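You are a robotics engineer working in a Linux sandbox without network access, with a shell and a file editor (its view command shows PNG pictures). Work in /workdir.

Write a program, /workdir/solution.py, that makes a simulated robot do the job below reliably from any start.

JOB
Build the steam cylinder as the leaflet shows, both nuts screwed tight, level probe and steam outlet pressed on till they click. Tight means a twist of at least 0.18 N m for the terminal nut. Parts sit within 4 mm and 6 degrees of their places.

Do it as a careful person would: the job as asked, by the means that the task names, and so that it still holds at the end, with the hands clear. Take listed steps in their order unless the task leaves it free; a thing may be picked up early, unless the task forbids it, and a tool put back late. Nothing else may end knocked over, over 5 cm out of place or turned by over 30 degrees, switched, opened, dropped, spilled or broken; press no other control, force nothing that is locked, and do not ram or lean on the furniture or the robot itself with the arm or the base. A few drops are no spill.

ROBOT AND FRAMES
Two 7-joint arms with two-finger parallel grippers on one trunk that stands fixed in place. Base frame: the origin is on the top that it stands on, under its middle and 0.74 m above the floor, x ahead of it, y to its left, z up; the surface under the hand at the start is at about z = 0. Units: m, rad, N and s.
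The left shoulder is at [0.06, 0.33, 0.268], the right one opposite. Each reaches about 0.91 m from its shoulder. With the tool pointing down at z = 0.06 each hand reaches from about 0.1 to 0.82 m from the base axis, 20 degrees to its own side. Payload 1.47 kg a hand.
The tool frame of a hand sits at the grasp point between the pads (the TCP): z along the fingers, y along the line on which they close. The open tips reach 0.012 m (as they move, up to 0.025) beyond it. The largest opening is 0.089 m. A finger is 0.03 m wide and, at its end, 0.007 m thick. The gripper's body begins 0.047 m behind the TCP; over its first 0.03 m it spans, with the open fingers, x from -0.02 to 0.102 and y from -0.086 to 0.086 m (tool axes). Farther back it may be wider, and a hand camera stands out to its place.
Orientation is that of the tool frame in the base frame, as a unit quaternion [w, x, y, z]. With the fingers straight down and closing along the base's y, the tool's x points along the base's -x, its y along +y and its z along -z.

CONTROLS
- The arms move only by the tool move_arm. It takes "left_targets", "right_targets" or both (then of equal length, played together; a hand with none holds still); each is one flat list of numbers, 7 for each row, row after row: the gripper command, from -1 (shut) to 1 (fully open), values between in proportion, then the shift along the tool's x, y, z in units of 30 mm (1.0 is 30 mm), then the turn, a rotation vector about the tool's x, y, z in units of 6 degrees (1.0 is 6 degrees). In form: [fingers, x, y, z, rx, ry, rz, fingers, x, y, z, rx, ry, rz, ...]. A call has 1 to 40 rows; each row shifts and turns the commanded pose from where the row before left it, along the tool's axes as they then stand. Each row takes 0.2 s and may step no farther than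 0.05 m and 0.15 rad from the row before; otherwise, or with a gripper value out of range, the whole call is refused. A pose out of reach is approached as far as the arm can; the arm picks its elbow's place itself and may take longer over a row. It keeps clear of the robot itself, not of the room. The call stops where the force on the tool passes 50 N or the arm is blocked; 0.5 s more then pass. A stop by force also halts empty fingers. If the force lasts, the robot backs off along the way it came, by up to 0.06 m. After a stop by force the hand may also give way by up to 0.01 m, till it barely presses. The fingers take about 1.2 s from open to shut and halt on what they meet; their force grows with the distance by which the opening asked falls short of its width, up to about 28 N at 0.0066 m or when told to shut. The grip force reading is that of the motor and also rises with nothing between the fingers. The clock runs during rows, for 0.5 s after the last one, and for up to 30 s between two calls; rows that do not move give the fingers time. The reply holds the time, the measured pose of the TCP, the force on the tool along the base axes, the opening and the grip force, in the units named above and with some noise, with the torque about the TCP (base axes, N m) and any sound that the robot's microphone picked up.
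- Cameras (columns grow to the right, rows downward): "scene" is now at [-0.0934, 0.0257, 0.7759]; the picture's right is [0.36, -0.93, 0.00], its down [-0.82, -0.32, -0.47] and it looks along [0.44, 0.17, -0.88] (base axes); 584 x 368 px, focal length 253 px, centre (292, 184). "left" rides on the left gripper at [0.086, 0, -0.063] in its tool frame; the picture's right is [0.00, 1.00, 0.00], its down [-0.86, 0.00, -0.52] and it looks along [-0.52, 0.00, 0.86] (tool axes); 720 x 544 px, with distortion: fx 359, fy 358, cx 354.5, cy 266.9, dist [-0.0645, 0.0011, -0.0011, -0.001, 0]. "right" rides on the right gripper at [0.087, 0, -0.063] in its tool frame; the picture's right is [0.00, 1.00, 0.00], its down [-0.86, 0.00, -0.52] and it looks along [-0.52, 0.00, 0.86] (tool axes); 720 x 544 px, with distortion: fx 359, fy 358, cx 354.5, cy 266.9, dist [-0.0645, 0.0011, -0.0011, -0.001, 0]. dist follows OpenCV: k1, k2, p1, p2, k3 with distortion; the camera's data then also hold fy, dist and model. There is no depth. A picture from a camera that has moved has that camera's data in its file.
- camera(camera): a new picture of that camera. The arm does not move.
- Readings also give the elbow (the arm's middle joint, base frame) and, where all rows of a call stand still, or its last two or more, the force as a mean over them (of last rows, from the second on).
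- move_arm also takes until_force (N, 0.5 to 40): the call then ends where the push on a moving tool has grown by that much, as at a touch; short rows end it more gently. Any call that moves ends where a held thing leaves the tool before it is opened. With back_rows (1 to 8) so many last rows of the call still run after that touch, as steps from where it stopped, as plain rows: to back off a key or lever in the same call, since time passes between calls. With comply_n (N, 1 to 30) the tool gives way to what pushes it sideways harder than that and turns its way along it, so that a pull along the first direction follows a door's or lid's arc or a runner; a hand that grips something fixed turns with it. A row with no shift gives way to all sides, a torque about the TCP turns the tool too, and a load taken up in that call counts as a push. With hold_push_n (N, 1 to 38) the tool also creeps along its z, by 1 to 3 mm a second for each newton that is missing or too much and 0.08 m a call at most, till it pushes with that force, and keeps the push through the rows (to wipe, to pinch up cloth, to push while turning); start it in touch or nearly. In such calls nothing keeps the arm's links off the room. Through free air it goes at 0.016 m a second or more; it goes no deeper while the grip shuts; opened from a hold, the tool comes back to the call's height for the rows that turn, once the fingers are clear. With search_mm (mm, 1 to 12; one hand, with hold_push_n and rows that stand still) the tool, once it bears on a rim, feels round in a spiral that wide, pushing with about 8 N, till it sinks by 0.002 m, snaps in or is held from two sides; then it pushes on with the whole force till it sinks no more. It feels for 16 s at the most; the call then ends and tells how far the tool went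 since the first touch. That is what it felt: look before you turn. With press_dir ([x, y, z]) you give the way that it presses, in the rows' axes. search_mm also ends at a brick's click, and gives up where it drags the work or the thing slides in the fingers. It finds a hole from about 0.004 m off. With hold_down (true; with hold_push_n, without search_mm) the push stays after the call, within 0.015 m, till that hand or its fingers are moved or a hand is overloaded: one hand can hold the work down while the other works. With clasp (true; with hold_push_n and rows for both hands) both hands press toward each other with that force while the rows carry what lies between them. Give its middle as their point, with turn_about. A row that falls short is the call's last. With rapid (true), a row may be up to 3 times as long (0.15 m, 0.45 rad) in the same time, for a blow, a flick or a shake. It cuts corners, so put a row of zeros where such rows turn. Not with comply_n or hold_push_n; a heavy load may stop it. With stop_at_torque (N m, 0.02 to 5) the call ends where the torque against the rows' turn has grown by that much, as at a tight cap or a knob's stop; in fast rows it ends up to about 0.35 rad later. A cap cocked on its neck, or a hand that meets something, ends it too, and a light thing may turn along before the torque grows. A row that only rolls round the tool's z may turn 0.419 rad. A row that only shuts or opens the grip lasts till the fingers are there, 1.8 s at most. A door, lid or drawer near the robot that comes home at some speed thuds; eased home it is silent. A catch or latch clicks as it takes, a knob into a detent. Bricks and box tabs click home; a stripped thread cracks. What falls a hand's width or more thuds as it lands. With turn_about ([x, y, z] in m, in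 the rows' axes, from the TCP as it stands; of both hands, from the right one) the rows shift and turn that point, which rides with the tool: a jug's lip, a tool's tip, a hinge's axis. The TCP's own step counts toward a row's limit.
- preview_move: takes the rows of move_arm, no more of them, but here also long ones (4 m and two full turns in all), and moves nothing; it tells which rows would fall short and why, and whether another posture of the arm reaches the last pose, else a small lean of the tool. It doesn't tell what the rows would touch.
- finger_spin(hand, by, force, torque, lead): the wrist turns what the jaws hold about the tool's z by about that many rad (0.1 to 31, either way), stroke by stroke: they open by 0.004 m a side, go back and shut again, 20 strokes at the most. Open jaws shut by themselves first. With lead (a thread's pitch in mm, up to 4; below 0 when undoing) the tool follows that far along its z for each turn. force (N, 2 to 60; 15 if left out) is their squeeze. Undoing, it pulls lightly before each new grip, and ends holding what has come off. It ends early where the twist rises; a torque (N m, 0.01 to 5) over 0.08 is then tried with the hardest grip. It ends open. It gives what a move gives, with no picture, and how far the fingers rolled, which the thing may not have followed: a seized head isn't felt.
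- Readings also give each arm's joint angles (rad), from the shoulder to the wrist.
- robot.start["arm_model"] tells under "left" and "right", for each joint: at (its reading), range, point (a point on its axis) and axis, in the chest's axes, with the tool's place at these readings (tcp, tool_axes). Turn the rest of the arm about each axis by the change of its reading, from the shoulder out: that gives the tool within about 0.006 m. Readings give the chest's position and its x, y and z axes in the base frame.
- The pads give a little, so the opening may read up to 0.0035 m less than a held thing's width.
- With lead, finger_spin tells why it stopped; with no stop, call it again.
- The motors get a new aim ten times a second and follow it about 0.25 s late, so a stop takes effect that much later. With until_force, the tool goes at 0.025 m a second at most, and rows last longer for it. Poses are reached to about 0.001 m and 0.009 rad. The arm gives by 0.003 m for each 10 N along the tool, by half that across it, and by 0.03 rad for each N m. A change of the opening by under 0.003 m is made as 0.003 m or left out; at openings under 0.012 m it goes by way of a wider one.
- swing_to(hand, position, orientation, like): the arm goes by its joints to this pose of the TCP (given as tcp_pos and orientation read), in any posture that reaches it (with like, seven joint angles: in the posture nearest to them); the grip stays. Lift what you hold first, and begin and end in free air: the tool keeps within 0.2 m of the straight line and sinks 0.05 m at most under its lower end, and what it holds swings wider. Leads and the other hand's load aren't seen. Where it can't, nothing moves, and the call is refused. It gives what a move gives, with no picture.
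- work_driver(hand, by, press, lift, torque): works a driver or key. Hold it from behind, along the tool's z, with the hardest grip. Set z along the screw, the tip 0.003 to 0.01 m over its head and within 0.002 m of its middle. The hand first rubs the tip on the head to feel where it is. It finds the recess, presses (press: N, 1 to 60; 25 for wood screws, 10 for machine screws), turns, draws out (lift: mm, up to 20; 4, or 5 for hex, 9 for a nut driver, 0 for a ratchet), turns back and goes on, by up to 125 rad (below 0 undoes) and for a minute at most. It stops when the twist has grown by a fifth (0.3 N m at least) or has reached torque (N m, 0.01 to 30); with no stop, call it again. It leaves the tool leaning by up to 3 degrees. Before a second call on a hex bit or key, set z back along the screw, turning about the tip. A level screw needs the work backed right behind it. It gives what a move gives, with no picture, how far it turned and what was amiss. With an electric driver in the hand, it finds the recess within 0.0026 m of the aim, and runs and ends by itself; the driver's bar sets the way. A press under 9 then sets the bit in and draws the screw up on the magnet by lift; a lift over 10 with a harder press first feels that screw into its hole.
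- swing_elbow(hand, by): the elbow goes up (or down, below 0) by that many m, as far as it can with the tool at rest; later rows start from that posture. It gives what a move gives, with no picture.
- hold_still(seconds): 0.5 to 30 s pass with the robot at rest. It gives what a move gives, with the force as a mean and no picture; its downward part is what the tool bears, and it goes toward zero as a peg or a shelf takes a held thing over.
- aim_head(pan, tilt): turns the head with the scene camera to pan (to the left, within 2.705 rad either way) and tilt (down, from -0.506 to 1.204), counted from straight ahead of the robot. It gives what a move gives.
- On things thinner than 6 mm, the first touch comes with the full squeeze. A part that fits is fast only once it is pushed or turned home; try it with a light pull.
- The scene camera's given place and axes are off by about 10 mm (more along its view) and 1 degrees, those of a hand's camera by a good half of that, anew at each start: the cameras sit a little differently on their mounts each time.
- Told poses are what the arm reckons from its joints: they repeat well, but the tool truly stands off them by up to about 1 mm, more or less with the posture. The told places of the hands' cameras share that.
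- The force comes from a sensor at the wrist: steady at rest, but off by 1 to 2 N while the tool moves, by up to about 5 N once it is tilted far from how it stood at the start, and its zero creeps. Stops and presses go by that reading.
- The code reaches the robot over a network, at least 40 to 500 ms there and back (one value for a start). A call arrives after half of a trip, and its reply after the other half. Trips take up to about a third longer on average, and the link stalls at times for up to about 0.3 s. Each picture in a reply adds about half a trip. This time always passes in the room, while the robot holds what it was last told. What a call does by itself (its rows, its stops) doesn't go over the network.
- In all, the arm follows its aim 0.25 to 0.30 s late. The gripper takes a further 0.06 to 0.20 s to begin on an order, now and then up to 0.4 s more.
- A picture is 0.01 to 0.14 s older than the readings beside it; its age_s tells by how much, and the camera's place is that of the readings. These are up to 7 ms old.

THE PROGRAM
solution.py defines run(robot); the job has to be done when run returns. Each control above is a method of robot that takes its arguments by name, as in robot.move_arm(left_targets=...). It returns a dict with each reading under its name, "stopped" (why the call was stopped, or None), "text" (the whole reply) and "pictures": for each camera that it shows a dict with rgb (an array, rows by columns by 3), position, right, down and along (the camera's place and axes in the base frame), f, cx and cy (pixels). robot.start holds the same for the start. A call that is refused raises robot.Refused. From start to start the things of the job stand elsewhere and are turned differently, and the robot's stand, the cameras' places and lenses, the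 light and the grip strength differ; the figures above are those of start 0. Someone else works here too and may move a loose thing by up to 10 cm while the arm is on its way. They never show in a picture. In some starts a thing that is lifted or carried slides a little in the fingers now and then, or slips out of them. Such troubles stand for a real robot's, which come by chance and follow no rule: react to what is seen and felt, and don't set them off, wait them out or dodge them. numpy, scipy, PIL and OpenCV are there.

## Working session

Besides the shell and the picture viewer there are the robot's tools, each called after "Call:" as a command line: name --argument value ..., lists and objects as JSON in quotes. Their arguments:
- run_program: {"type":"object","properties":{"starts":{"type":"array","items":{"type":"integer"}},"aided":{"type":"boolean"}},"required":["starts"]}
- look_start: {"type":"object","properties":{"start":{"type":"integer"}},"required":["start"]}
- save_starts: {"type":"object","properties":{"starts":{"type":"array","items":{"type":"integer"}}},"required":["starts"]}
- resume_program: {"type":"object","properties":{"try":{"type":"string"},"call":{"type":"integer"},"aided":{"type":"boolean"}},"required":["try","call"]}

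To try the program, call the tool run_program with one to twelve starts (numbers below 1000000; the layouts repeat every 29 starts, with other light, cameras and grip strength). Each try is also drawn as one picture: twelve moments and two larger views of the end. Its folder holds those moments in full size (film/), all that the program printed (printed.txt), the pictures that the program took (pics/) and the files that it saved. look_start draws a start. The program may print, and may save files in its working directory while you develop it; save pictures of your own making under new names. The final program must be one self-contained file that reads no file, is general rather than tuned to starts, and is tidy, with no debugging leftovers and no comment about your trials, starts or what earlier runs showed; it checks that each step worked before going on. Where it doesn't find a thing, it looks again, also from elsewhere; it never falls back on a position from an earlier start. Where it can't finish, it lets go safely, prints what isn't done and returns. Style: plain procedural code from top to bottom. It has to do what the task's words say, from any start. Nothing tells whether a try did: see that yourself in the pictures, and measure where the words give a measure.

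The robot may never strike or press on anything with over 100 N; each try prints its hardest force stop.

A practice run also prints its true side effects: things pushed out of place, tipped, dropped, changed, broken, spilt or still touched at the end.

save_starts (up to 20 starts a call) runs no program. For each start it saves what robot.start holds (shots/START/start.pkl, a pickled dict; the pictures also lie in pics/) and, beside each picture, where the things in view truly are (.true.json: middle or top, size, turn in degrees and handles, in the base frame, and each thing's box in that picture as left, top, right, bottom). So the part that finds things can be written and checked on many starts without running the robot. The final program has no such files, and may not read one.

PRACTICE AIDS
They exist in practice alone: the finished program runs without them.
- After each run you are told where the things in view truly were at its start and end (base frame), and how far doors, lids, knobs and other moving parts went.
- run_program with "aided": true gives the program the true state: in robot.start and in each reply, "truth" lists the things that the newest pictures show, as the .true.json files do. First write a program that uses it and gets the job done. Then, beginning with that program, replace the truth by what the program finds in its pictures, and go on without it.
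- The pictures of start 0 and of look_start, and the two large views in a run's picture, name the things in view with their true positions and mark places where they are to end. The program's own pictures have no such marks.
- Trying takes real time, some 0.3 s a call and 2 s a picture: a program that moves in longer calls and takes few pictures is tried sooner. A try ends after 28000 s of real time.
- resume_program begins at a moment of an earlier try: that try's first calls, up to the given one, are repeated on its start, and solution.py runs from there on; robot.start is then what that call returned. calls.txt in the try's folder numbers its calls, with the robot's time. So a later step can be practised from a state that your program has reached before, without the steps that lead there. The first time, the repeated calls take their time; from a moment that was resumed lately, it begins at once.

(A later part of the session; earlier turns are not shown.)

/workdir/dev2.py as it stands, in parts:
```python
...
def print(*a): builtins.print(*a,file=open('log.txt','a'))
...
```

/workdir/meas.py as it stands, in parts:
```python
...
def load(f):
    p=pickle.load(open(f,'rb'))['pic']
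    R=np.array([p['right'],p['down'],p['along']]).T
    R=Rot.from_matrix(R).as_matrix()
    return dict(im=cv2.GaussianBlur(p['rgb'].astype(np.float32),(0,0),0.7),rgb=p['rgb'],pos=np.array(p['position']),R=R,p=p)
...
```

View /workdir/v/a.png

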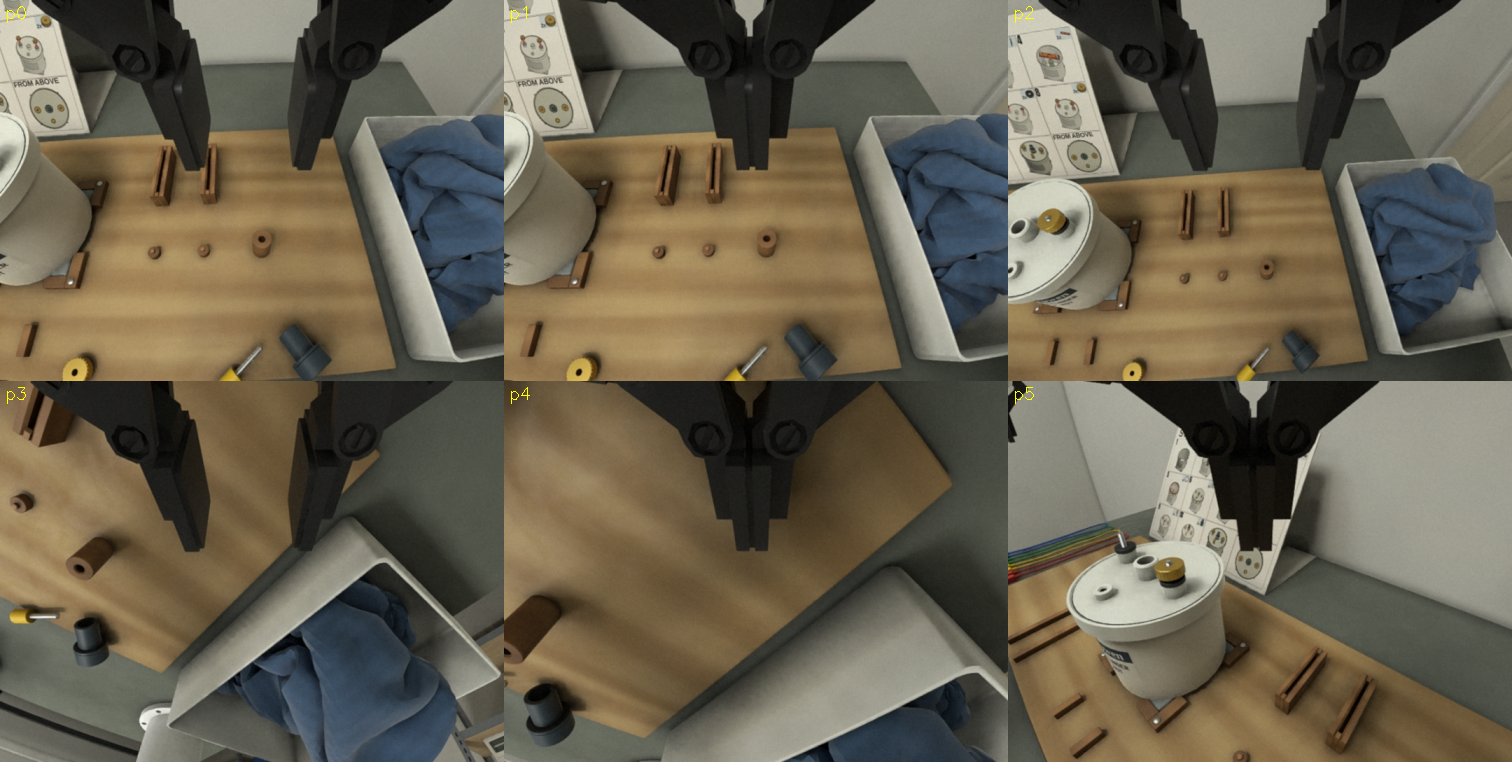

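```bash
cd /workdir && ls && cat dev.py dev2.py && cat solution.py
```

```text
__pycache__
calL0.npy
dev.py
dev2.py
m1.pkl
m1.py
m2.pkl
m2.py
meas.py
mont.py
pics
runs
shots
solution.py
start0
tab.py
v
import numpy as np, os, pickle
from scipy.spatial.transform import Rotation as Rot
DOWN=np.diag([-1.,1.,-1.])
def rz(a): return Rot.from_euler('z',a,degrees=True).as_matrix()
def ry(a): return Rot.from_euler('y',a,degrees=True).as_matrix()
def rx(a): return Rot.from_euler('x',a,degrees=True).as_matrix()
S={}
def pose(h):
    r=S['r']; q=r[h+'_orientation']
    return np.array(r[h+'_tcp_pos']),Rot.from_quat([q[1],q[2],q[3],q[0]]).as_matrix()
def move(robot,h,p,R,g=1,step=0.04,quiet=False,extra=0,**kw):
    p0,R0=pose(h); p=np.array(p,float)
    rv=Rot.from_matrix(R0.T@R).as_rotvec()
    n=int(max(1,np.ceil(np.linalg.norm(p-p0)/step),np.ceil(np.linalg.norm(rv)/0.14)))
    rows=[];Rk=R0
    for k in range(n):
        rows+=[g,*(Rk.T@(p-p0)/n/0.03),*(rv/n/np.radians(6))]
        Rk=Rk@Rot.from_rotvec(rv/n).as_matrix()
    rows+=[g,0,0,0,0,0,0]*extra
    S['r']=robot.move_arm(**{h+'_targets':[float(x) for x in rows]},**kw)
    p1,R1=pose(h)
    if not quiet: print(h,n,'p',np.round(p1*1000,1),'err',np.round((p1-p)*1000,1),np.round(np.degrees(Rot.from_matrix(R.T@R1).as_rotvec()),2),S['r']['stopped'],'F',S['r'][h+'_wrist_force'],'w',S['r'][h+'_gripper_width'],S['r'][h+'_grasp_force'], 't',S['r']['time_s'])
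    return S['r']
CAM=np.array([0.086,0,-0.063]); AL=np.array([-0.52,0,0.856])
def shot(robot,h,name):
    r=robot.camera(camera=h)
    pickle.dump(dict(pic=r['pictures'][h],pose=pose(h) if h!='scene' else None,truth=r.get('truth')),open(name+'.pkl','wb'))
    return r
def view(robot,h,target,dist,tilt,yaw,name,g=1):
    """camera axis tilted by tilt from straight down, heading yaw"""
    R=rz(yaw)@ry(31.2-tilt)@DOWN
    cam=np.array(target)-dist*R@AL
    move(robot,h,cam-R@CAM,R,g,quiet=True)
    return shot(robot,h,name)
from dev import *
C={}
def H(yaw=0,lean=0): return rz(yaw)@ry(-lean)@DOWN
def gv(w): return float(np.clip(w/0.0889*2-1,-1,1))
def tip(w): return .012+np.sqrt(.055**2-(w/2-.009)**2)-.04204
G={'left':1,'right':1}
def init(robot):
    S['robot']=robot; S['r']=robot.start
    for h in G:
        C[h]=pose(h); G[h]=-1 if robot.start[h+'_grasp_force']>8 else gv(robot.start[h+'_gripper_width'])
import builtins
def print(*a): builtins.print(*a,file=open('log.txt','a'))
def say(h,tag):
    r=S['r']; p,R=pose(h)
    t=[l for l in r['text'].split('\n') if not l.startswith(('left_','right_','chest','head','time_s','left joints','right joints'))]
    print('%6.1f'%r['time_s'],tag,h[0],'p',np.round(p*1000,1).tolist(),'F',r[h+'_wrist_force'],'T',r[h+'_torque'],'w',r[h+'_gripper_width'],r[h+'_grasp_force'],' | '.join(t).replace('the force on the tool changed by as much as was asked; the commanded pose now lies on the row\'s line, as far along as the tool got','TOUCH'))
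def go(h,p,R=None,step=.04,tag=None,extra=0,back=None,**kw):
    p0,R0=C[h]; p=np.array(p,float); R=R0 if R is None else R
    rv=Rot.from_matrix(R0.T@R).as_rotvec()
    n=int(max(1,np.ceil(np.linalg.norm(p-p0)/step),np.ceil(np.linalg.norm(rv)/0.14)))
    rows=[];Rk=R0
    for k in range(n):
        rows+=[G[h],*(Rk.T@(p-p0)/n/0.03),*(rv/n/np.radians(6))]
        Rk=Rk@Rot.from_rotvec(rv/n).as_matrix()
    rows+=[G[h],0,0,0,0,0,0]*extra
    S['r']=r=S['robot'].move_arm(**{h+'_targets':[float(x) for x in rows]},**kw)
    pm,Rm=pose(h); C[h]=(p,R)
    if r['stopped'] or np.linalg.norm(pm-p)>.0013 or 'hold_push_n' in kw or 'comply_n' in kw: C[h]=(pm,Rm)
    if tag or r['stopped']: say(h,tag)
    return r
def fine(h,p,R=None,tol=.0003,tag=None):
    p=np.array(p,float); R=C[h][1] if R is None else R
    go(h,p,R)
    for i in range(4):
        e=p-pose(h)[0]
        if np.linalg.norm(e[:2])<tol: break
        go(h,C[h][0]+.7*e,R)
    if tag: say(h,tag)
def by(h,d,**kw): return go(h,C[h][0]+np.array(d,float),**kw)
def grip(h,w,tag=None):
    G[h]=gv(w); return by(h,[0,0,0],tag=tag)
def truth(*names,cam='scene'):
    r=S['robot'].camera(camera=cam)
    for t in r['truth']:
        if any(n in t['name'] for n in names): print('    TRUE',t['name'],t['centre'],'yaw',t['yaw'],'tilt',t['tilt'],t['foot_top_z'])
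def snap(h,name): return shot(S['robot'],h,name)
import sys; sys.path.insert(0,'/workdir')
from dev2 import *
def run(robot):
    S['robot']=robot; robot.start.update(robot.hold_still(seconds=.5))
    init(robot); L='left';R='right'
    sx,sy=.355,.18
    by(R,[0,0,.07]); go(R,[.3,-.1,.26],H(0)); truth('probe','outlet',cam=R)
    # probe: truth yaw 47 -> axis (pin->cap) heading 137
    c=np.array([.197,-.082,.02]); a=np.array([np.cos(np.radians(137)),np.sin(np.radians(137)),0])
    G[R]=gv(.035); cap=c+.017*a
    go(R,cap+[0,0,.15],H(-43)); snap(R,'p0'); fine(R,cap+[0,0,.0185]); grip(R,0,'grip probe'); snap(R,'p1'); by(R,[0,0,.08])
    W=np.array([.46,sy-.35,.02]); yaw=-180+40
    go(R,W+[0,0,.1],H(yaw)); by(R,[0,0,-.1],step=.005,until_force=4,tag='set'); grip(R,.035); by(R,[0,0,.1]); truth('probe',cam=R); snap(R,'p2')
    # tool z must point from cap to pin: heading yaw -> H(yaw+180,-65)
    go(R,W+[0,0,.15],H(40)); Rp=H(40,-65); K=W.copy(); K[2]=.0135; K[:2]+=-.003*np.array([np.cos(np.radians(40)),np.sin(np.radians(40))])
    g=K+.015*Rp[:,0]-.025*Rp[:,2]
    go(R,g+[0,0,.08],Rp,tag='steep'); snap(R,'p3'); fine(R,g,tag='at'); grip(R,0,'grip probe'); snap(R,'p4'); by(R,[0,0,.2]); truth('probe',cam=R)
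    go(R,[.33,0,.28],H(40,25),tag='turned'); truth('probe',cam=R); snap(R,'p5')
```

```bash
cd /workdir && cat meas.py && cat tab.py && python3 tab.py | head -80
```

```text
import cv2, pickle, numpy as np
from scipy.spatial.transform import Rotation as Rot
from scipy.optimize import least_squares
from scipy.ndimage import map_coordinates
def load(f):
    p=pickle.load(open(f,'rb'))['pic']
    R=np.array([p['right'],p['down'],p['along']]).T
    R=Rot.from_matrix(R).as_matrix()
    return dict(im=cv2.GaussianBlur(p['rgb'].astype(np.float32),(0,0),0.7),rgb=p['rgb'],pos=np.array(p['position']),R=R,p=p)
def proj(v,P,c=np.zeros(6)):
    R=v['R']@Rot.from_rotvec(c[3:]).as_matrix(); pos=v['pos']+v['R']@c[:3]
    C=(P-pos)@R; x=C[:,0]/C[:,2]; y=C[:,1]/C[:,2]; p=v['p']
    k1,k2,p1,p2,k3=p['dist']; r2=x*x+y*y; k=1+k1*r2+k2*r2*r2
    return np.c_[p['f']*(x*k+2*p1*x*y+p2*(r2+2*x*x))+p['cx'],p['fy']*(y*k+p1*(r2+2*y*y)+2*p2*x*y)+p['cy']]
def ray(v,uv,c=np.zeros(6)):
    p=v['p'];K=np.array([[p['f'],0,p['cx']],[0,p['fy'],p['cy']],[0,0,1]])
    xy=cv2.undistortPoints(np.array(uv,float).reshape(-1,1,2),K,np.array(p['dist'])).reshape(-1,2)
    R=v['R']@Rot.from_rotvec(c[3:]).as_matrix(); pos=v['pos']+v['R']@c[:3]
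    return pos,np.c_[xy,np.ones(len(xy))]@R.T
def circ(x,y,z,r,a0=0,a1=360,n=60):
    a=np.radians(np.linspace(a0,a1,n,endpoint=False))
    return np.c_[x+r*np.cos(a),y+r*np.sin(a),z+0*a],np.c_[-np.sin(a),np.cos(a),0*a]
def edges(v,P,T,c,rad):
    u=proj(v,P,c); t=proj(v,P+1e-4*T,c)-u; t/=np.linalg.norm(t,axis=1)[:,None]; n=np.c_[-t[:,1],t[:,0]]
    s=np.arange(-rad-1,rad+1.01,0.25); Q=u[:,None]+s[None,:,None]*n[:,None]
    pr=np.stack([map_coordinates(v['im'][...,k],[Q[...,1],Q[...,0]],order=1,mode='nearest') for k in range(3)],-1)
    g=np.linalg.norm(pr[:,4:]-pr[:,:-4],axis=2); s=s[2:-2]
    i=np.argmax(g,1); ok=(i>0)&(i<len(s)-1)&(g.max(1)>4)&(u[:,0]>3)&(u[:,0]<716)&(u[:,1]>3)&(u[:,1]<540)
    i=np.clip(i,1,len(s)-2); k=np.arange(len(i)); a,b,d=g[k,i-1],g[k,i],g[k,i+1]
    off=s[i]+0.25*0.5*(a-d)/np.minimum(a-2*b+d,-1e-6)
    return u+off[:,None]*n,n,ok
def fit(curves,par,free,rads=(8,5,3,2,2),cal=None):
    """curves: list of (view, fn(par)->(P,T))"""
    par=dict(par); c=np.zeros(6) if cal is None else cal.copy()
    for rad in rads:
        obs=[edges(v,*fn(par),c,rad) for v,fn in curves]
        def res(x):
            q=dict(par); q.update(zip(free,x[:len(free)]/1000)); cc=x[len(free):]/1000 if cal is None else c
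            return np.concatenate([((proj(v,fn(q)[0],cc)-e)*n).sum(1)[ok] for (v,fn),(e,n,ok) in zip(curves,obs)]+[cc*30])
        x0=np.r_[[par[k] for k in free],c if cal is None else []]*1000
        r=least_squares(res,x0,loss='cauchy',f_scale=max(.4,rad/5))
        par.update(zip(free,r.x[:len(free)]/1000))
        if cal is None: c=r.x[len(free):]/1000
    print('med res',np.median(abs(r.fun)).round(3),'cal',(c*1000).round(2)); print({k:round(float(par[k])*1000,2) for k in free})
    return par,c
def draw(v,curves,par,c,scale=2,crop=None):
    im=cv2.resize(v['rgb'][:,:,::-1],None,fx=scale,fy=scale,interpolation=cv2.INTER_CUBIC)
    for w,fn in curves:
        if w is v:
            for u in proj(v,fn(par)[0],c): cv2.circle(im,tuple(int(round(((k+.5)*scale-.5)*16)) for k in u),14,(255,0,255),-1,cv2.LINE_AA,4)
    if crop: im=im[crop[1]*scale:crop[3]*scale,crop[0]*scale:crop[2]*scale]
    return im
def fit2(curves,par,free,c0,rads=(5,3,2,2),sig=0.0007,fixcal=False,nu0=None):
    par=dict(par); c=np.array(c0,float); views=[]
    for v,_ in curves:
        if not any(v is w for w in views): views.append(v)
    idx=[[i for i,w in enumerate(views) if w is v][0] for v,_ in curves]
    nu=np.array([v.get('nu',np.zeros(6)) for v in views]); nf=len(free)
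    for rad in rads:
        obs=[edges(v,*fn(par),c+nu[i],rad) for (v,fn),i in zip(curves,idx)]
        def res(x,split=False):
            q=dict(par); q.update(zip(free,x[:nf]/1000)); cc=c if fixcal else x[nf:nf+6]/1000; n_=x[nf+6:].reshape(-1,6)/1000
            L=[((proj(v,fn(q)[0],cc+n_[i])-e)*n).sum(1)[ok] for (v,fn),(e,n,ok),i in zip(curves,obs,idx)]
            if split: return L
            s=max(.4,rad/5); r=np.concatenate(L); r=np.sign(r)*s*np.sqrt(np.log1p((r/s)**2))
            return np.concatenate([r,cc*30,(n_/np.r_[[sig]*3,[.0015]*3]).ravel()*1.0])
        x0=np.r_[[par[k] for k in free],c,nu.ravel()]*1000
        r=least_squares(res,x0,max_nfev=15)
        par.update(zip(free,r.x[:nf]/1000)); c=c if fixcal else r.x[nf:nf+6]/1000; nu=r.x[nf+6:].reshape(-1,6)/1000
    for v,n in zip(views,nu): v['nu']=n
    print('res',[round(float(np.median(abs(a))),2) if len(a) else None for a in res(r.x,True)],'\ncal',(c*1000).round(2),'\nnu',(nu[:,:3]*1000).round(1).tolist()); print({k:round(float(par[k])*1000,2) for k in free})
    return par,c
def line(a,b,n=15):
    a=np.array(a,float);b=np.array(b,float);t=np.linspace(0.05,.95,n)[:,None]
    return a+(b-a)*t,np.tile((b-a)/np.linalg.norm(b-a),(n,1))
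def tri(obs,c):
    A=np.zeros((3,3));b=np.zeros(3)
    for v,uv in obs:
        o,d=ray(v,uv,c+v.get('nu',0)); d=d[0]/np.linalg.norm(d[0]); M=np.eye(3)-np.outer(d,d); A+=M; b+=M@o
    return np.linalg.solve(A,b)
def sil(v,o,ax,r,h0,h1,side,n=12):
    o=np.array(o,float);ax=np.array(ax,float); w=v['pos']-o; w=w-ax*(w@ax); d=np.linalg.norm(w); w/=d
    t=np.cross(ax,w); k=r/d; p=o+r*(k*w+side*np.sqrt(1-k*k)*t)
    return line(p+ax*h0,p+ax*h1,n)
def ring(v,o,ax,r,h,a0=0,a1=360,n=30):
    "angle 0 faces the camera"
    o=np.array(o,float);ax=np.array(ax,float); w=v['pos']-o; w=w-ax*(w@ax); w/=np.linalg.norm(w); t=np.cross(ax,w)
    a=np.radians(np.linspace(a0,a1,n,endpoint=False))[:,None]
    return o+h*ax+r*(np.cos(a)*w+np.sin(a)*t),-np.sin(a)*w+np.cos(a)*t
def axis(yaw,tilt): return np.array([np.cos(yaw)*np.sin(tilt),np.sin(yaw)*np.sin(tilt),np.cos(tilt)])
import json,glob
def load(s):
    th={}
    seen=[]
    for c in ['scene','left','right']:
        for t in json.load(open(f'shots/{s}/pics/000_{c}.true.json'))['things']:
            key=(t['name'],tuple(t['centre']))
            if key in seen: continue
            seen.append(key)
            th.setdefault(t['name'],[]).append(t)
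    return th
if __name__=='__main__':
  for s in range(29):
    th=load(s)
    sh=th['cylinder shell'][0]['centre']
    o='%2d sh %.3f %.3f|'%(s,sh[0],sh[1])
    for n,a in (('tall strainer','S'),('terminal nut','N'),('level probe','P'),('steam outlet','O'),('cylinder leaflet','L')):
        for t in th.get(n,[]):
            o+=' %s(%4.0f %4.0f z%3.0f y%4.0f t%3d)'%(a,1000*(t['centre'][0]-sh[0]),1000*(t['centre'][1]-sh[1]),1000*t['centre'][2],t.get('yaw'),t.get('tilt'))
    print(o)
    fx=[]
    for n in ('electrode','spacer bar','rim gasket','cylinder lid','sealing washer'):
        for t in th.get(n,[]):
            fx.append((round(t['centre'][0]-sh[0],3),round(t['centre'][1]-sh[1],3),t['centre'][2],t['yaw'],t['tilt']))
    if s==0: f0=fx
    if fx!=f0: print('    DIFF',fx)
    k=[k for k in th if k not in ('tall strainer','electrode','spacer bar','rim gasket','cylinder lid','sealing washer','terminal nut','level probe','steam outlet','cylinder shell','cylinder kit board','cylinder leaflet','blue work t-shirt','white laundry tote')]
    if k: print('   ',k)
 0 sh 0.355 0.180| S( 102 -338 z 66 y 125 t  0) N(-158  -99 z 19 y-178 t  0) N( -77 -208 z 19 y-131 t  0) P(-158 -262 z 20 y  41 t 90) O(-146 -323 z 27 y 124 t101) L( 287  205 z133 y -90 t  0)
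 1 sh 0.355 0.130| S( 104 -118 z 66 y   2 t  0) N( -69 -338 z 19 y -99 t  0) N(-181  -32 z 13 y  75 t 90) P( -64 -394 z 20 y  64 t 90) O(-160 -260 z 27 y-143 t101) L( 282  215 z133 y -90 t  0)
 2 sh 0.355 0.180| S(  42 -303 z 66 y -64 t  0) N(-138 -359 z 19 y-109 t  0) N(-168 -105 z 19 y-145 t  0) P(-154 -242 z 20 y -38 t 90) O(-131 -194 z 27 y -84 t101) L( 287  203 z133 y -89 t  0)
 3 sh 0.355 0.180| S( 115 -267 z 66 y  16 t  0) N( -82 -130 z 19 y  -9 t  0) N(-128 -347 z 19 y -71 t  0) P(-184 -306 z  8 y-161 t 90) O(-149 -108 z 27 y-106 t101)
 4 sh 0.355 0.230| S( 145 -252 z 66 y-155 t  0) N(-143 -122 z 19 y-131 t  0) N(-198 -226 z  7 y -44 t180) P( -60 -327 z 20 y  86 t 90) O(-157 -287 z 27 y  62 t101) L( 289  173 z133 y -89 t  0)
 5 sh 0.355 0.130| S(   7 -398 z 66 y  14 t  0) N(-111 -103 z 19 y  41 t  0) N(-145 -202 z 19 y -89 t  0) P( -45 -359 z 20 y -35 t 90) O(-176 -271 z 22 y  63 t 76)
 6 sh 0.355 0.180| S( 142 -236 z 66 y   8 t  0) N( -15 -350 z 19 y 167 t  0) N( -95 -297 z 19 y 177 t  0) P(-139 -348 z 20 y  -8 t 90) O( -82 -380 z 27 y 177 t101) L( 283  202 z133 y -90 t  0)
 7 sh 0.355 0.180| S( 226 -105 z 15 y -89 t 90) N(-133 -341 z 19 y -97 t  0) N( -72 -353 z 19 y-112 t  0) P( -18 -258 z 20 y -61 t 90) O(-130 -163 z 27 y -81 t101) L( 286  187 z133 y -91 t  0)
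 8 sh 0.355 0.180| S(  41 -314 z 66 y 178 t  0) N(-155 -253 z 19 y  36 t  0) N( -41 -337 z 19 y  34 t  0) P( -67 -176 z 20 y   0 t 90) O(-166 -137 z 26 y -39 t106) L( 288  260 z133 y -91 t  0)
 9 sh 0.355 0.180| S(  76 -377 z 66 y-156 t  0) N(-134 -294 z 19 y  11 t  0) N( -97 -242 z 19 y 165 t  0) P(-138 -337 z 20 y  55 t 90) O( -27 -263 z 27 y-103 t101)
10 sh 0.355 0.080| S( 144  -97 z 66 y-151 t  0) N( -76 -315 z 19 y-163 t  0) N( -48 -117 z 19 y -61 t  0) P(-138 -374 z 20 y  -2 t 90) O(-223 -214 z 15 y-177 t101) L( 284  223 z133 y -89 t  0)
11 sh 0.355 0.080| S( 165 -230 z 66 y-167 t  0) N(-178 -353 z 12 y -62 t 61) N(-148 -143 z 19 y-117 t  0) P(-101 -388 z 20 y  15 t 90) O(-110 -327 z 27 y 143 t101) L( 282  215 z133 y -90 t  0)
12 sh 0.355 0.180| S( 155 -114 z 66 y  45 t  0) N( -81 -383 z 19 y 162 t  0) N(-205 -341 z  7 y -91 t180) P( -54 -255 z 20 y   1 t 90) O(-109 -237 z 27 y  89 t101) L( 282  215 z133 y -90 t  0)
13 sh 0.355 0.180| S( 126 -277 z 66 y 166 t  0) N( -87 -144 z 19 y-143 t  0) N(-148 -265 z 19 y   0 t  0) P(-146 -325 z 20 y -57 t 90) O(-142 -212 z 27 y  62 t101) L( 284  231 z133 y -90 t  0)
14 sh 0.355 0.080| S( 132 -360 z 66 y 124 t  0) N( -73 -301 z 19 y -61 t  0) N(-133 -102 z 19 y 135 t  0) P(-147 -179 z 20 y -95 t 90) O( -58 -370 z 27 y-114 t101)
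15 sh 0.355 0.130| S(  -8 -361 z 66 y 146 t  0) N( -78 -198 z 19 y -54 t  0) N(-147  -92 z 19 y-113 t  0) P(-135 -197 z 20 y  47 t 90) O(-176 -287 z 22 y-105 t127)
16 sh 0.355 0.130| S( 110 -337 z 66 y 148 t  0) N( -62 -111 z 19 y-169 t  0) N( -59 -352 z 19 y 105 t  0) P(-174 -215 z 14 y-125 t104) O(-237 -183 z 15 y  81 t101)
17 sh 0.355 0.080| S( 156 -161 z 66 y 153 t  0) N( -59 -114 z 19 y  35 t  0) N(-130 -101 z 19 y-122 t  0) P(-185 -305 z  8 y 179 t 90) O(-130 -230 z 27 y 117 t101) L( 282  215 z133 y -90 t  0)
18 sh 0.355 0.180| S( 117 -116 z 66 y  62 t  0) N( -17 -118 z 19 y  57 t  0) N( -24 -393 z 19 y -43 t  0) P(-167 -261 z 20 y  81 t 90) O( -85 -252 z 27 y -80 t101)
19 sh 0.355 0.180| S(  88 -362 z 66 y  93 t  0) N(-115 -143 z 19 y -47 t  0) N(-178   56 z 12 y -41 t 60) P( -43 -259 z 20 y  58 t 90) O( -57 -398 z 27 y -40 t101) L( 288  254 z133 y -89 t  0)
    ['red lead']
20 sh 0.355 0.230| S( 156 -338 z 66 y-161 t  0) N( -30 -113 z 19 y 176 t  0) N(-153 -183 z 19 y -13 t  0) P( -50 -389 z 20 y-166 t 90) O(-141 -262 z 27 y  95 t101) L( 282  215 z133 y -90 t  0)
    ['red lead']
21 sh 0.355 0.180| S( 124  -26 z 66 y -97 t  0) N( -80 -222 z 19 y-126 t  0) N( -37 -343 z 19 y  -4 t  0) P(-148 -349 z 20 y  -7 t 90) O(-116 -304 z 27 y-176 t101)
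22 sh 0.355 0.180| S( 112 -279 z 66 y -52 t  0) N(-132 -185 z 19 y-161 t  0) N( -61 -367 z 19 y-113 t  0) P(-169  -42 z 20 y  39 t 90) O(-157 -252 z 27 y 116 t101) L( 282  215 z133 y -90 t  0)
23 sh 0.355 0.180| S( 116  -45 z 66 y -47 t  0) N(-154 -317 z 19 y-165 t  0) N( -80 -265 z 19 y  93 t  0) P( -71 -212 z 20 y 110 t 90) O(-155 -232 z 27 y  34 t101)
24 sh 0.355 0.180| S( 124 -352 z 66 y  28 t  0) N(-131 -328 z 19 y-169 t  0) N(-126 -239 z 19 y-166 t  0) P( -79 -277 z 20 y -43 t 90) O( -93 -396 z 27 y -61 t101) L( 284  223 z133 y -91 t  0)
25 sh 0.355 0.180| S( 118 -273 z 66 y -70 t  0) N(-179 -295 z 13 y  94 t 69) N(-106 -270 z 19 y -73 t  0) P(-144 -212 z 20 y   0 t 90) O( -95 -129 z 27 y-124 t101)
    DIFF [(0.075, -0.162, 0.092, -90.0, 1), (0.075, -0.227, 0.092, -90.0, 1), (-0.13, 0.0, 0.027, -90.0, 0), (-0.085, 0.19, 0.025, -90.0, 0), (0.094, 0.212, 0.024, -179.0, 0), (-0.035, -0.16, 0.024, -90.0, 0), (-0.035, -0.22, 0.024, -90.0, 0)]
26 sh 0.355 0.180| S(  66 -275 z 66 y  83 t  0) N(-164 -238 z 19 y 138 t  0) N( -45 -346 z 19 y  54 t  0) P(-141 -116 z 20 y  35 t 90) O( -95 -217 z 27 y -73 t101) L( 282  215 z133 y -90 t  0)
    DIFF [(0.075, -0.162, 0.092, -90.0, 1), (0.075, -0.227, 0.092, -90.0, 1), (-0.13, 0.0, 0.027, -90.0, 0), (-0.085, 0.19, 0.025, -90.0, 0), (0.092, 0.174, 0.024, -87.0, 0), (-0.035, -0.16, 0.024, -90.0, 0), (-0.035, -0.22, 0.024, -90.0, 0)]
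27 sh 0.355 0.180| S( 155 -122 z 66 y 158 t  0) N(-128 -262 z 19 y -60 t  0) N( -16 -356 z 19 y -55 t  0) P(-192 -313 z  8 y 173 t 90) O(-229 -129 z 15 y -13 t101) L( 282  215 z133 y -90 t  0)
28 sh 0.355 0.180| S( 140 -284 z 66 y  37 t  0) N( -99 -196 z 19 y  21 t  0) N(-179 -330 z 13 y  89 t 90) P( -94 -304 z 20 y  26 t 90) O( -81 -386 z 27 y   4 t101) L( 290  268 z133 y -91 t  0)
```

View /workdir/start0/pics/000_scene.png

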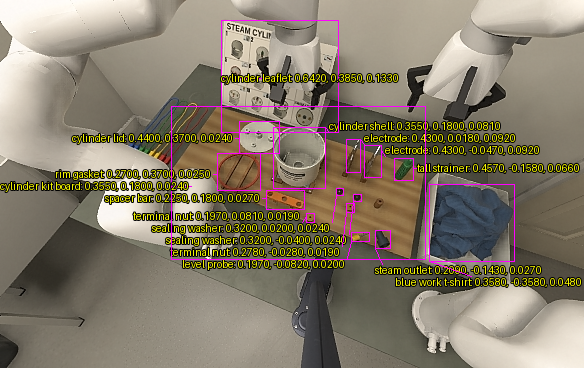

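View /workdir/start0/pics/000_right.png

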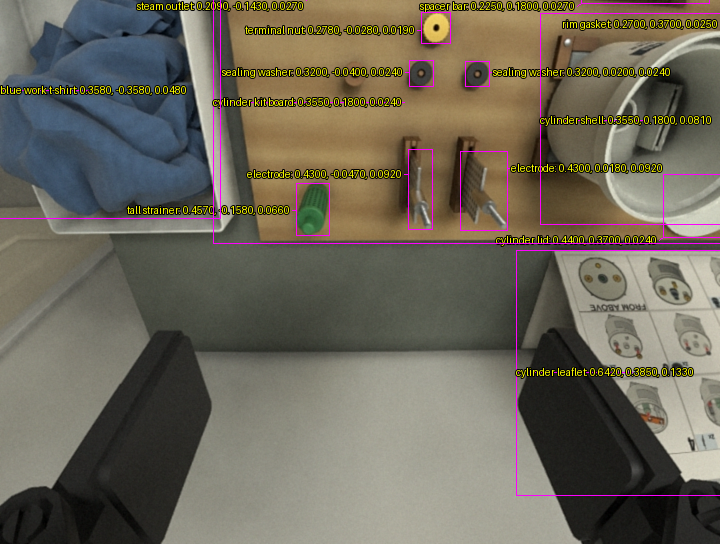

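View /workdir/start0/pics/000_left.png

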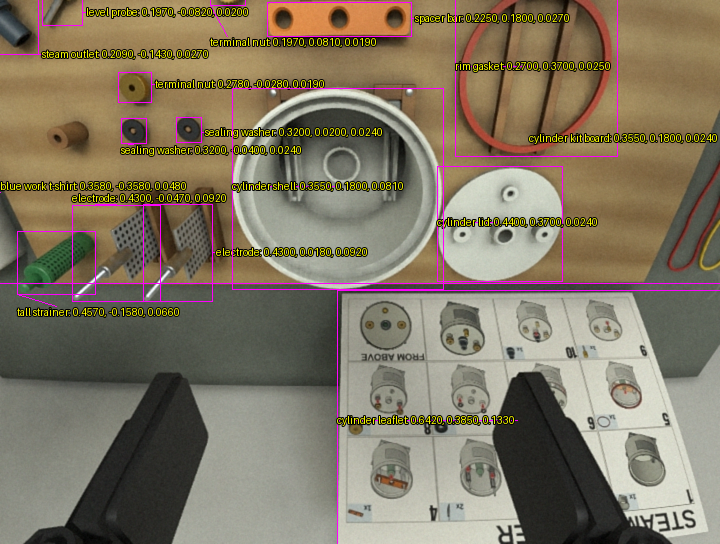

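```bash
cd /workdir && python3 -c "
import pickle,numpy as np,json
s=pickle.load(open('shots/0/start.pkl','rb'))
print(s.keys())
print(json.dumps(s['arm_model'],default=lambda x:np.array(x).tolist()))
print(s['text'][:3000])
print({k:v for k,v in s['pictures']['left'].items() if k!='rgb'})
"; ls runs; cat runs/013_start0/log.txt; cat runs/013_start0/calls.txt | tail -30
```

```text
dict_keys(['stopped', 'text', 'time_s', 'left_tcp_pos', 'left_orientation', 'left_wrist_force', 'left_torque', 'left_gripper_width', 'left_grasp_force', 'left_joint angles', 'left_elbow', 'right_tcp_pos', 'right_orientation', 'right_wrist_force', 'right_torque', 'right_gripper_width', 'right_grasp_force', 'right_joint angles', 'right_elbow', 'chest position', 'chest axes', 'head pan, tilt', 'pictures', 'arm_model'])
{"left": {"at": [1.19642, -0.66218, -0.49864, 2.16822, -0.29897, 1.57568, -2.35218], "range": [[-3.05433, 3.05433], [-2.02458, 2.05949], [-3.05433, 3.05433], [-0.05236, 3.15905], [-3.05433, 3.05433], [-1.65806, 3.10669], [-3.05433, 3.05433]], "point": [[0.06, 0.33, 0.0], [0.06, 0.33, 0.0], [-0.0059, 0.4977, 0.2311], [0.0308, 0.473, 0.2595], [0.2879, 0.2459, 0.3345], [0.2879, 0.2459, 0.3345], [0.3413, 0.1921, 0.2373]], "axis": [[0.0, 0.0, -1.0], [0.9307, 0.3657, 0.0], [0.2248, -0.5722, -0.7887], [0.6795, 0.6722, -0.294], [-0.7039, 0.7103, -0.0027], [0.7103, 0.7039, 0.0005], [0.0011, -0.0019, 1.0]], "slides": [false, false, false, false, false, false, false], "tcp": [0.3411, 0.1924, 0.0875], "tool_axes": [[-1.0, 0.0006, 0.0011], [0.0006, 1.0, 0.0019], [-0.0011, 0.0019, -1.0]]}, "right": {"at": [0.95784, -0.30473, -0.27995, 1.87152, -0.08238, 1.56155, -2.45323], "range": [[-3.05433, 3.05433], [-2.02458, 2.05949], [-3.05433, 3.05433], [-0.05236, 3.15905], [-3.05433, 3.05433], [-1.65806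, 3.10669], [-3.05433, 3.05433]], "point": [[0.06, -0.33, 0.0], [0.06, -0.33, 0.0], [0.0094, -0.4019, 0.2795], [0.049, -0.3709, 0.2947], [0.3175, -0.1573, 0.3695], [0.3175, -0.1573, 0.3695], [0.3762, -0.1087, 0.2726]], "axis": [[0.0, 0.0, 1.0], [-0.8179, 0.5753, 0.0], [-0.1727, -0.2455, 0.9539], [-0.6345, 0.7685, 0.0829], [0.7708, 0.6371, -0.0071], [-0.6371, 0.7708, 0.0006], [0.0013, 0.0018, -1.0]], "slides": [false, false, false, false, false, false, false], "tcp": [0.3764, -0.1084, 0.1228], "tool_axes": [[-1.0, -0.0024, -0.0013], [-0.0024, 1.0, 0.0018], [0.0013, 0.0018, -1.0]]}}
time_s: 0.0
left_tcp_pos: [0.3411, 0.1922, 0.3556]
left_orientation: [-0.001, 0.0, 1.0, 0.001]
left_wrist_force: [0.0, 0.0, 0.0]
left_torque: [0.0, 0.0, 0.0]
left_gripper_width: 0.0889
left_grasp_force: 0.0
left_joint angles: [1.197, -0.661, -0.499, 2.168, -0.298, 1.576, -2.353]
left_elbow: [0.0311, 0.4729, 0.527]
right_tcp_pos: [0.3763, -0.1086, 0.3908]
right_orientation: [0.001, -0.001, 1.0, 0.001]
right_wrist_force: [0.0, 0.0, 0.0]
right_torque: [0.0, 0.0, 0.0]
right_gripper_width: 0.0889
right_grasp_force: 0.0
right_joint angles: [0.958, -0.305, -0.279, 1.871, -0.082, 1.562, -2.454]
right_elbow: [0.0489, -0.371, 0.5631]
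chest position: [0.0001, -0.0001, 0.2679]
chest axes: [[1.0, 0.0, 0.0], [0.0, 1.0, 0.0], [0.0, 0.0, 1.0]]
head pan, tilt: [0.367, 1.082]
{'position': array([0.2557, 0.1927, 0.4187]), 'right': array([0.0013, 1.    , 0.0029]), 'down': array([ 0.8563, -0.0026,  0.5164]), 'along': array([ 0.5164,  0.0018, -0.8563]), 'f': 359.0, 'cx': 354.5, 'cy': 266.9, 'fy': 358.0, 'dist': array([-0.0645,  0.0011, -0.0011, -0.001 ,  0.    ]), 'model': 'radial', 'age_s': 0.024}
002_start1
004_start0
005_start0
006_start1
006_start11
006_start4
007_start0
008_start0
009_start0
010_start0
011_start0
012_start0
013_start0
    TRUE level probe [0.197, -0.082, 0.02] yaw 47.0 tilt 91 [0.01, 0.03]
    TRUE steam outlet [0.209, -0.143, 0.027] yaw 124.0 tilt 101 [0.007, 0.047]
 442.5 grip probe r p [292.8, -97.5, 254.0] F [-0.3, 0.1, 0.5] T [-0.02, -0.08, 0.0] w 0.0 22.8 
 449.1 set r p [295.4, -99.4, 262.7] F [-0.3, -0.1, 0.5] T [0.0, -0.07, 0.01] w 0.0 22.4 right hand out of reach, approached as far as the arm can: row 15 (row 15: the arm would meet the robot's body; short by 0.005 m and 0.0 rad)
    TRUE level probe [0.197, -0.082, 0.02] yaw 47.0 tilt 91 [0.01, 0.03]
 457.8 steep r p [470.3, -161.7, 117.8] F [-0.7, -0.6, -0.4] T [-0.01, -0.04, -0.02] w 0.0349 0.1 
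 462.4 at r p [470.1, -161.2, 37.2] F [-1.2, -1.1, -1.3] T [-0.05, 0.0, -0.02] w 0.0349 0.0 
 464.2 grip probe r p [470.1, -161.3, 37.1] F [-1.1, -0.9, -1.2] T [-0.05, 0.01, -0.01] w 0.0 22.8 
    TRUE level probe [0.197, -0.082, 0.02] yaw 47.0 tilt 91 [0.01, 0.03]
 470.1 turned r p [329.4, 1.4, 279.2] F [-0.3, 0.1, 1.5] T [-0.08, 0.03, -0.03] w 0.0 22.8 
    TRUE level probe [0.197, -0.082, 0.02] yaw 47.0 tilt 91 [0.01, 0.03]
192 435.5 s move_arm
193 435.8 s camera
194 436.9 s move_arm
195 438.0 s move_arm
196 439.0 s move_arm
197 440.0 s move_arm
198 440.9 s move_arm
199 442.5 s move_arm
200 442.8 s camera
201 444.3 s move_arm
202 445.3 s move_arm
203 449.1 s move_arm
204 450.7 s move_arm
205 452.3 s move_arm
206 452.5 s camera
207 452.9 s camera
208 455.2 s move_arm
209 457.8 s move_arm
210 458.1 s camera
211 459.4 s move_arm
212 460.4 s move_arm
213 461.4 s move_arm
214 462.4 s move_arm
215 464.2 s move_arm
216 464.5 s camera
217 466.5 s move_arm
218 466.8 s camera
219 470.1 s move_arm
220 470.3 s camera
221 470.7 s camera
```

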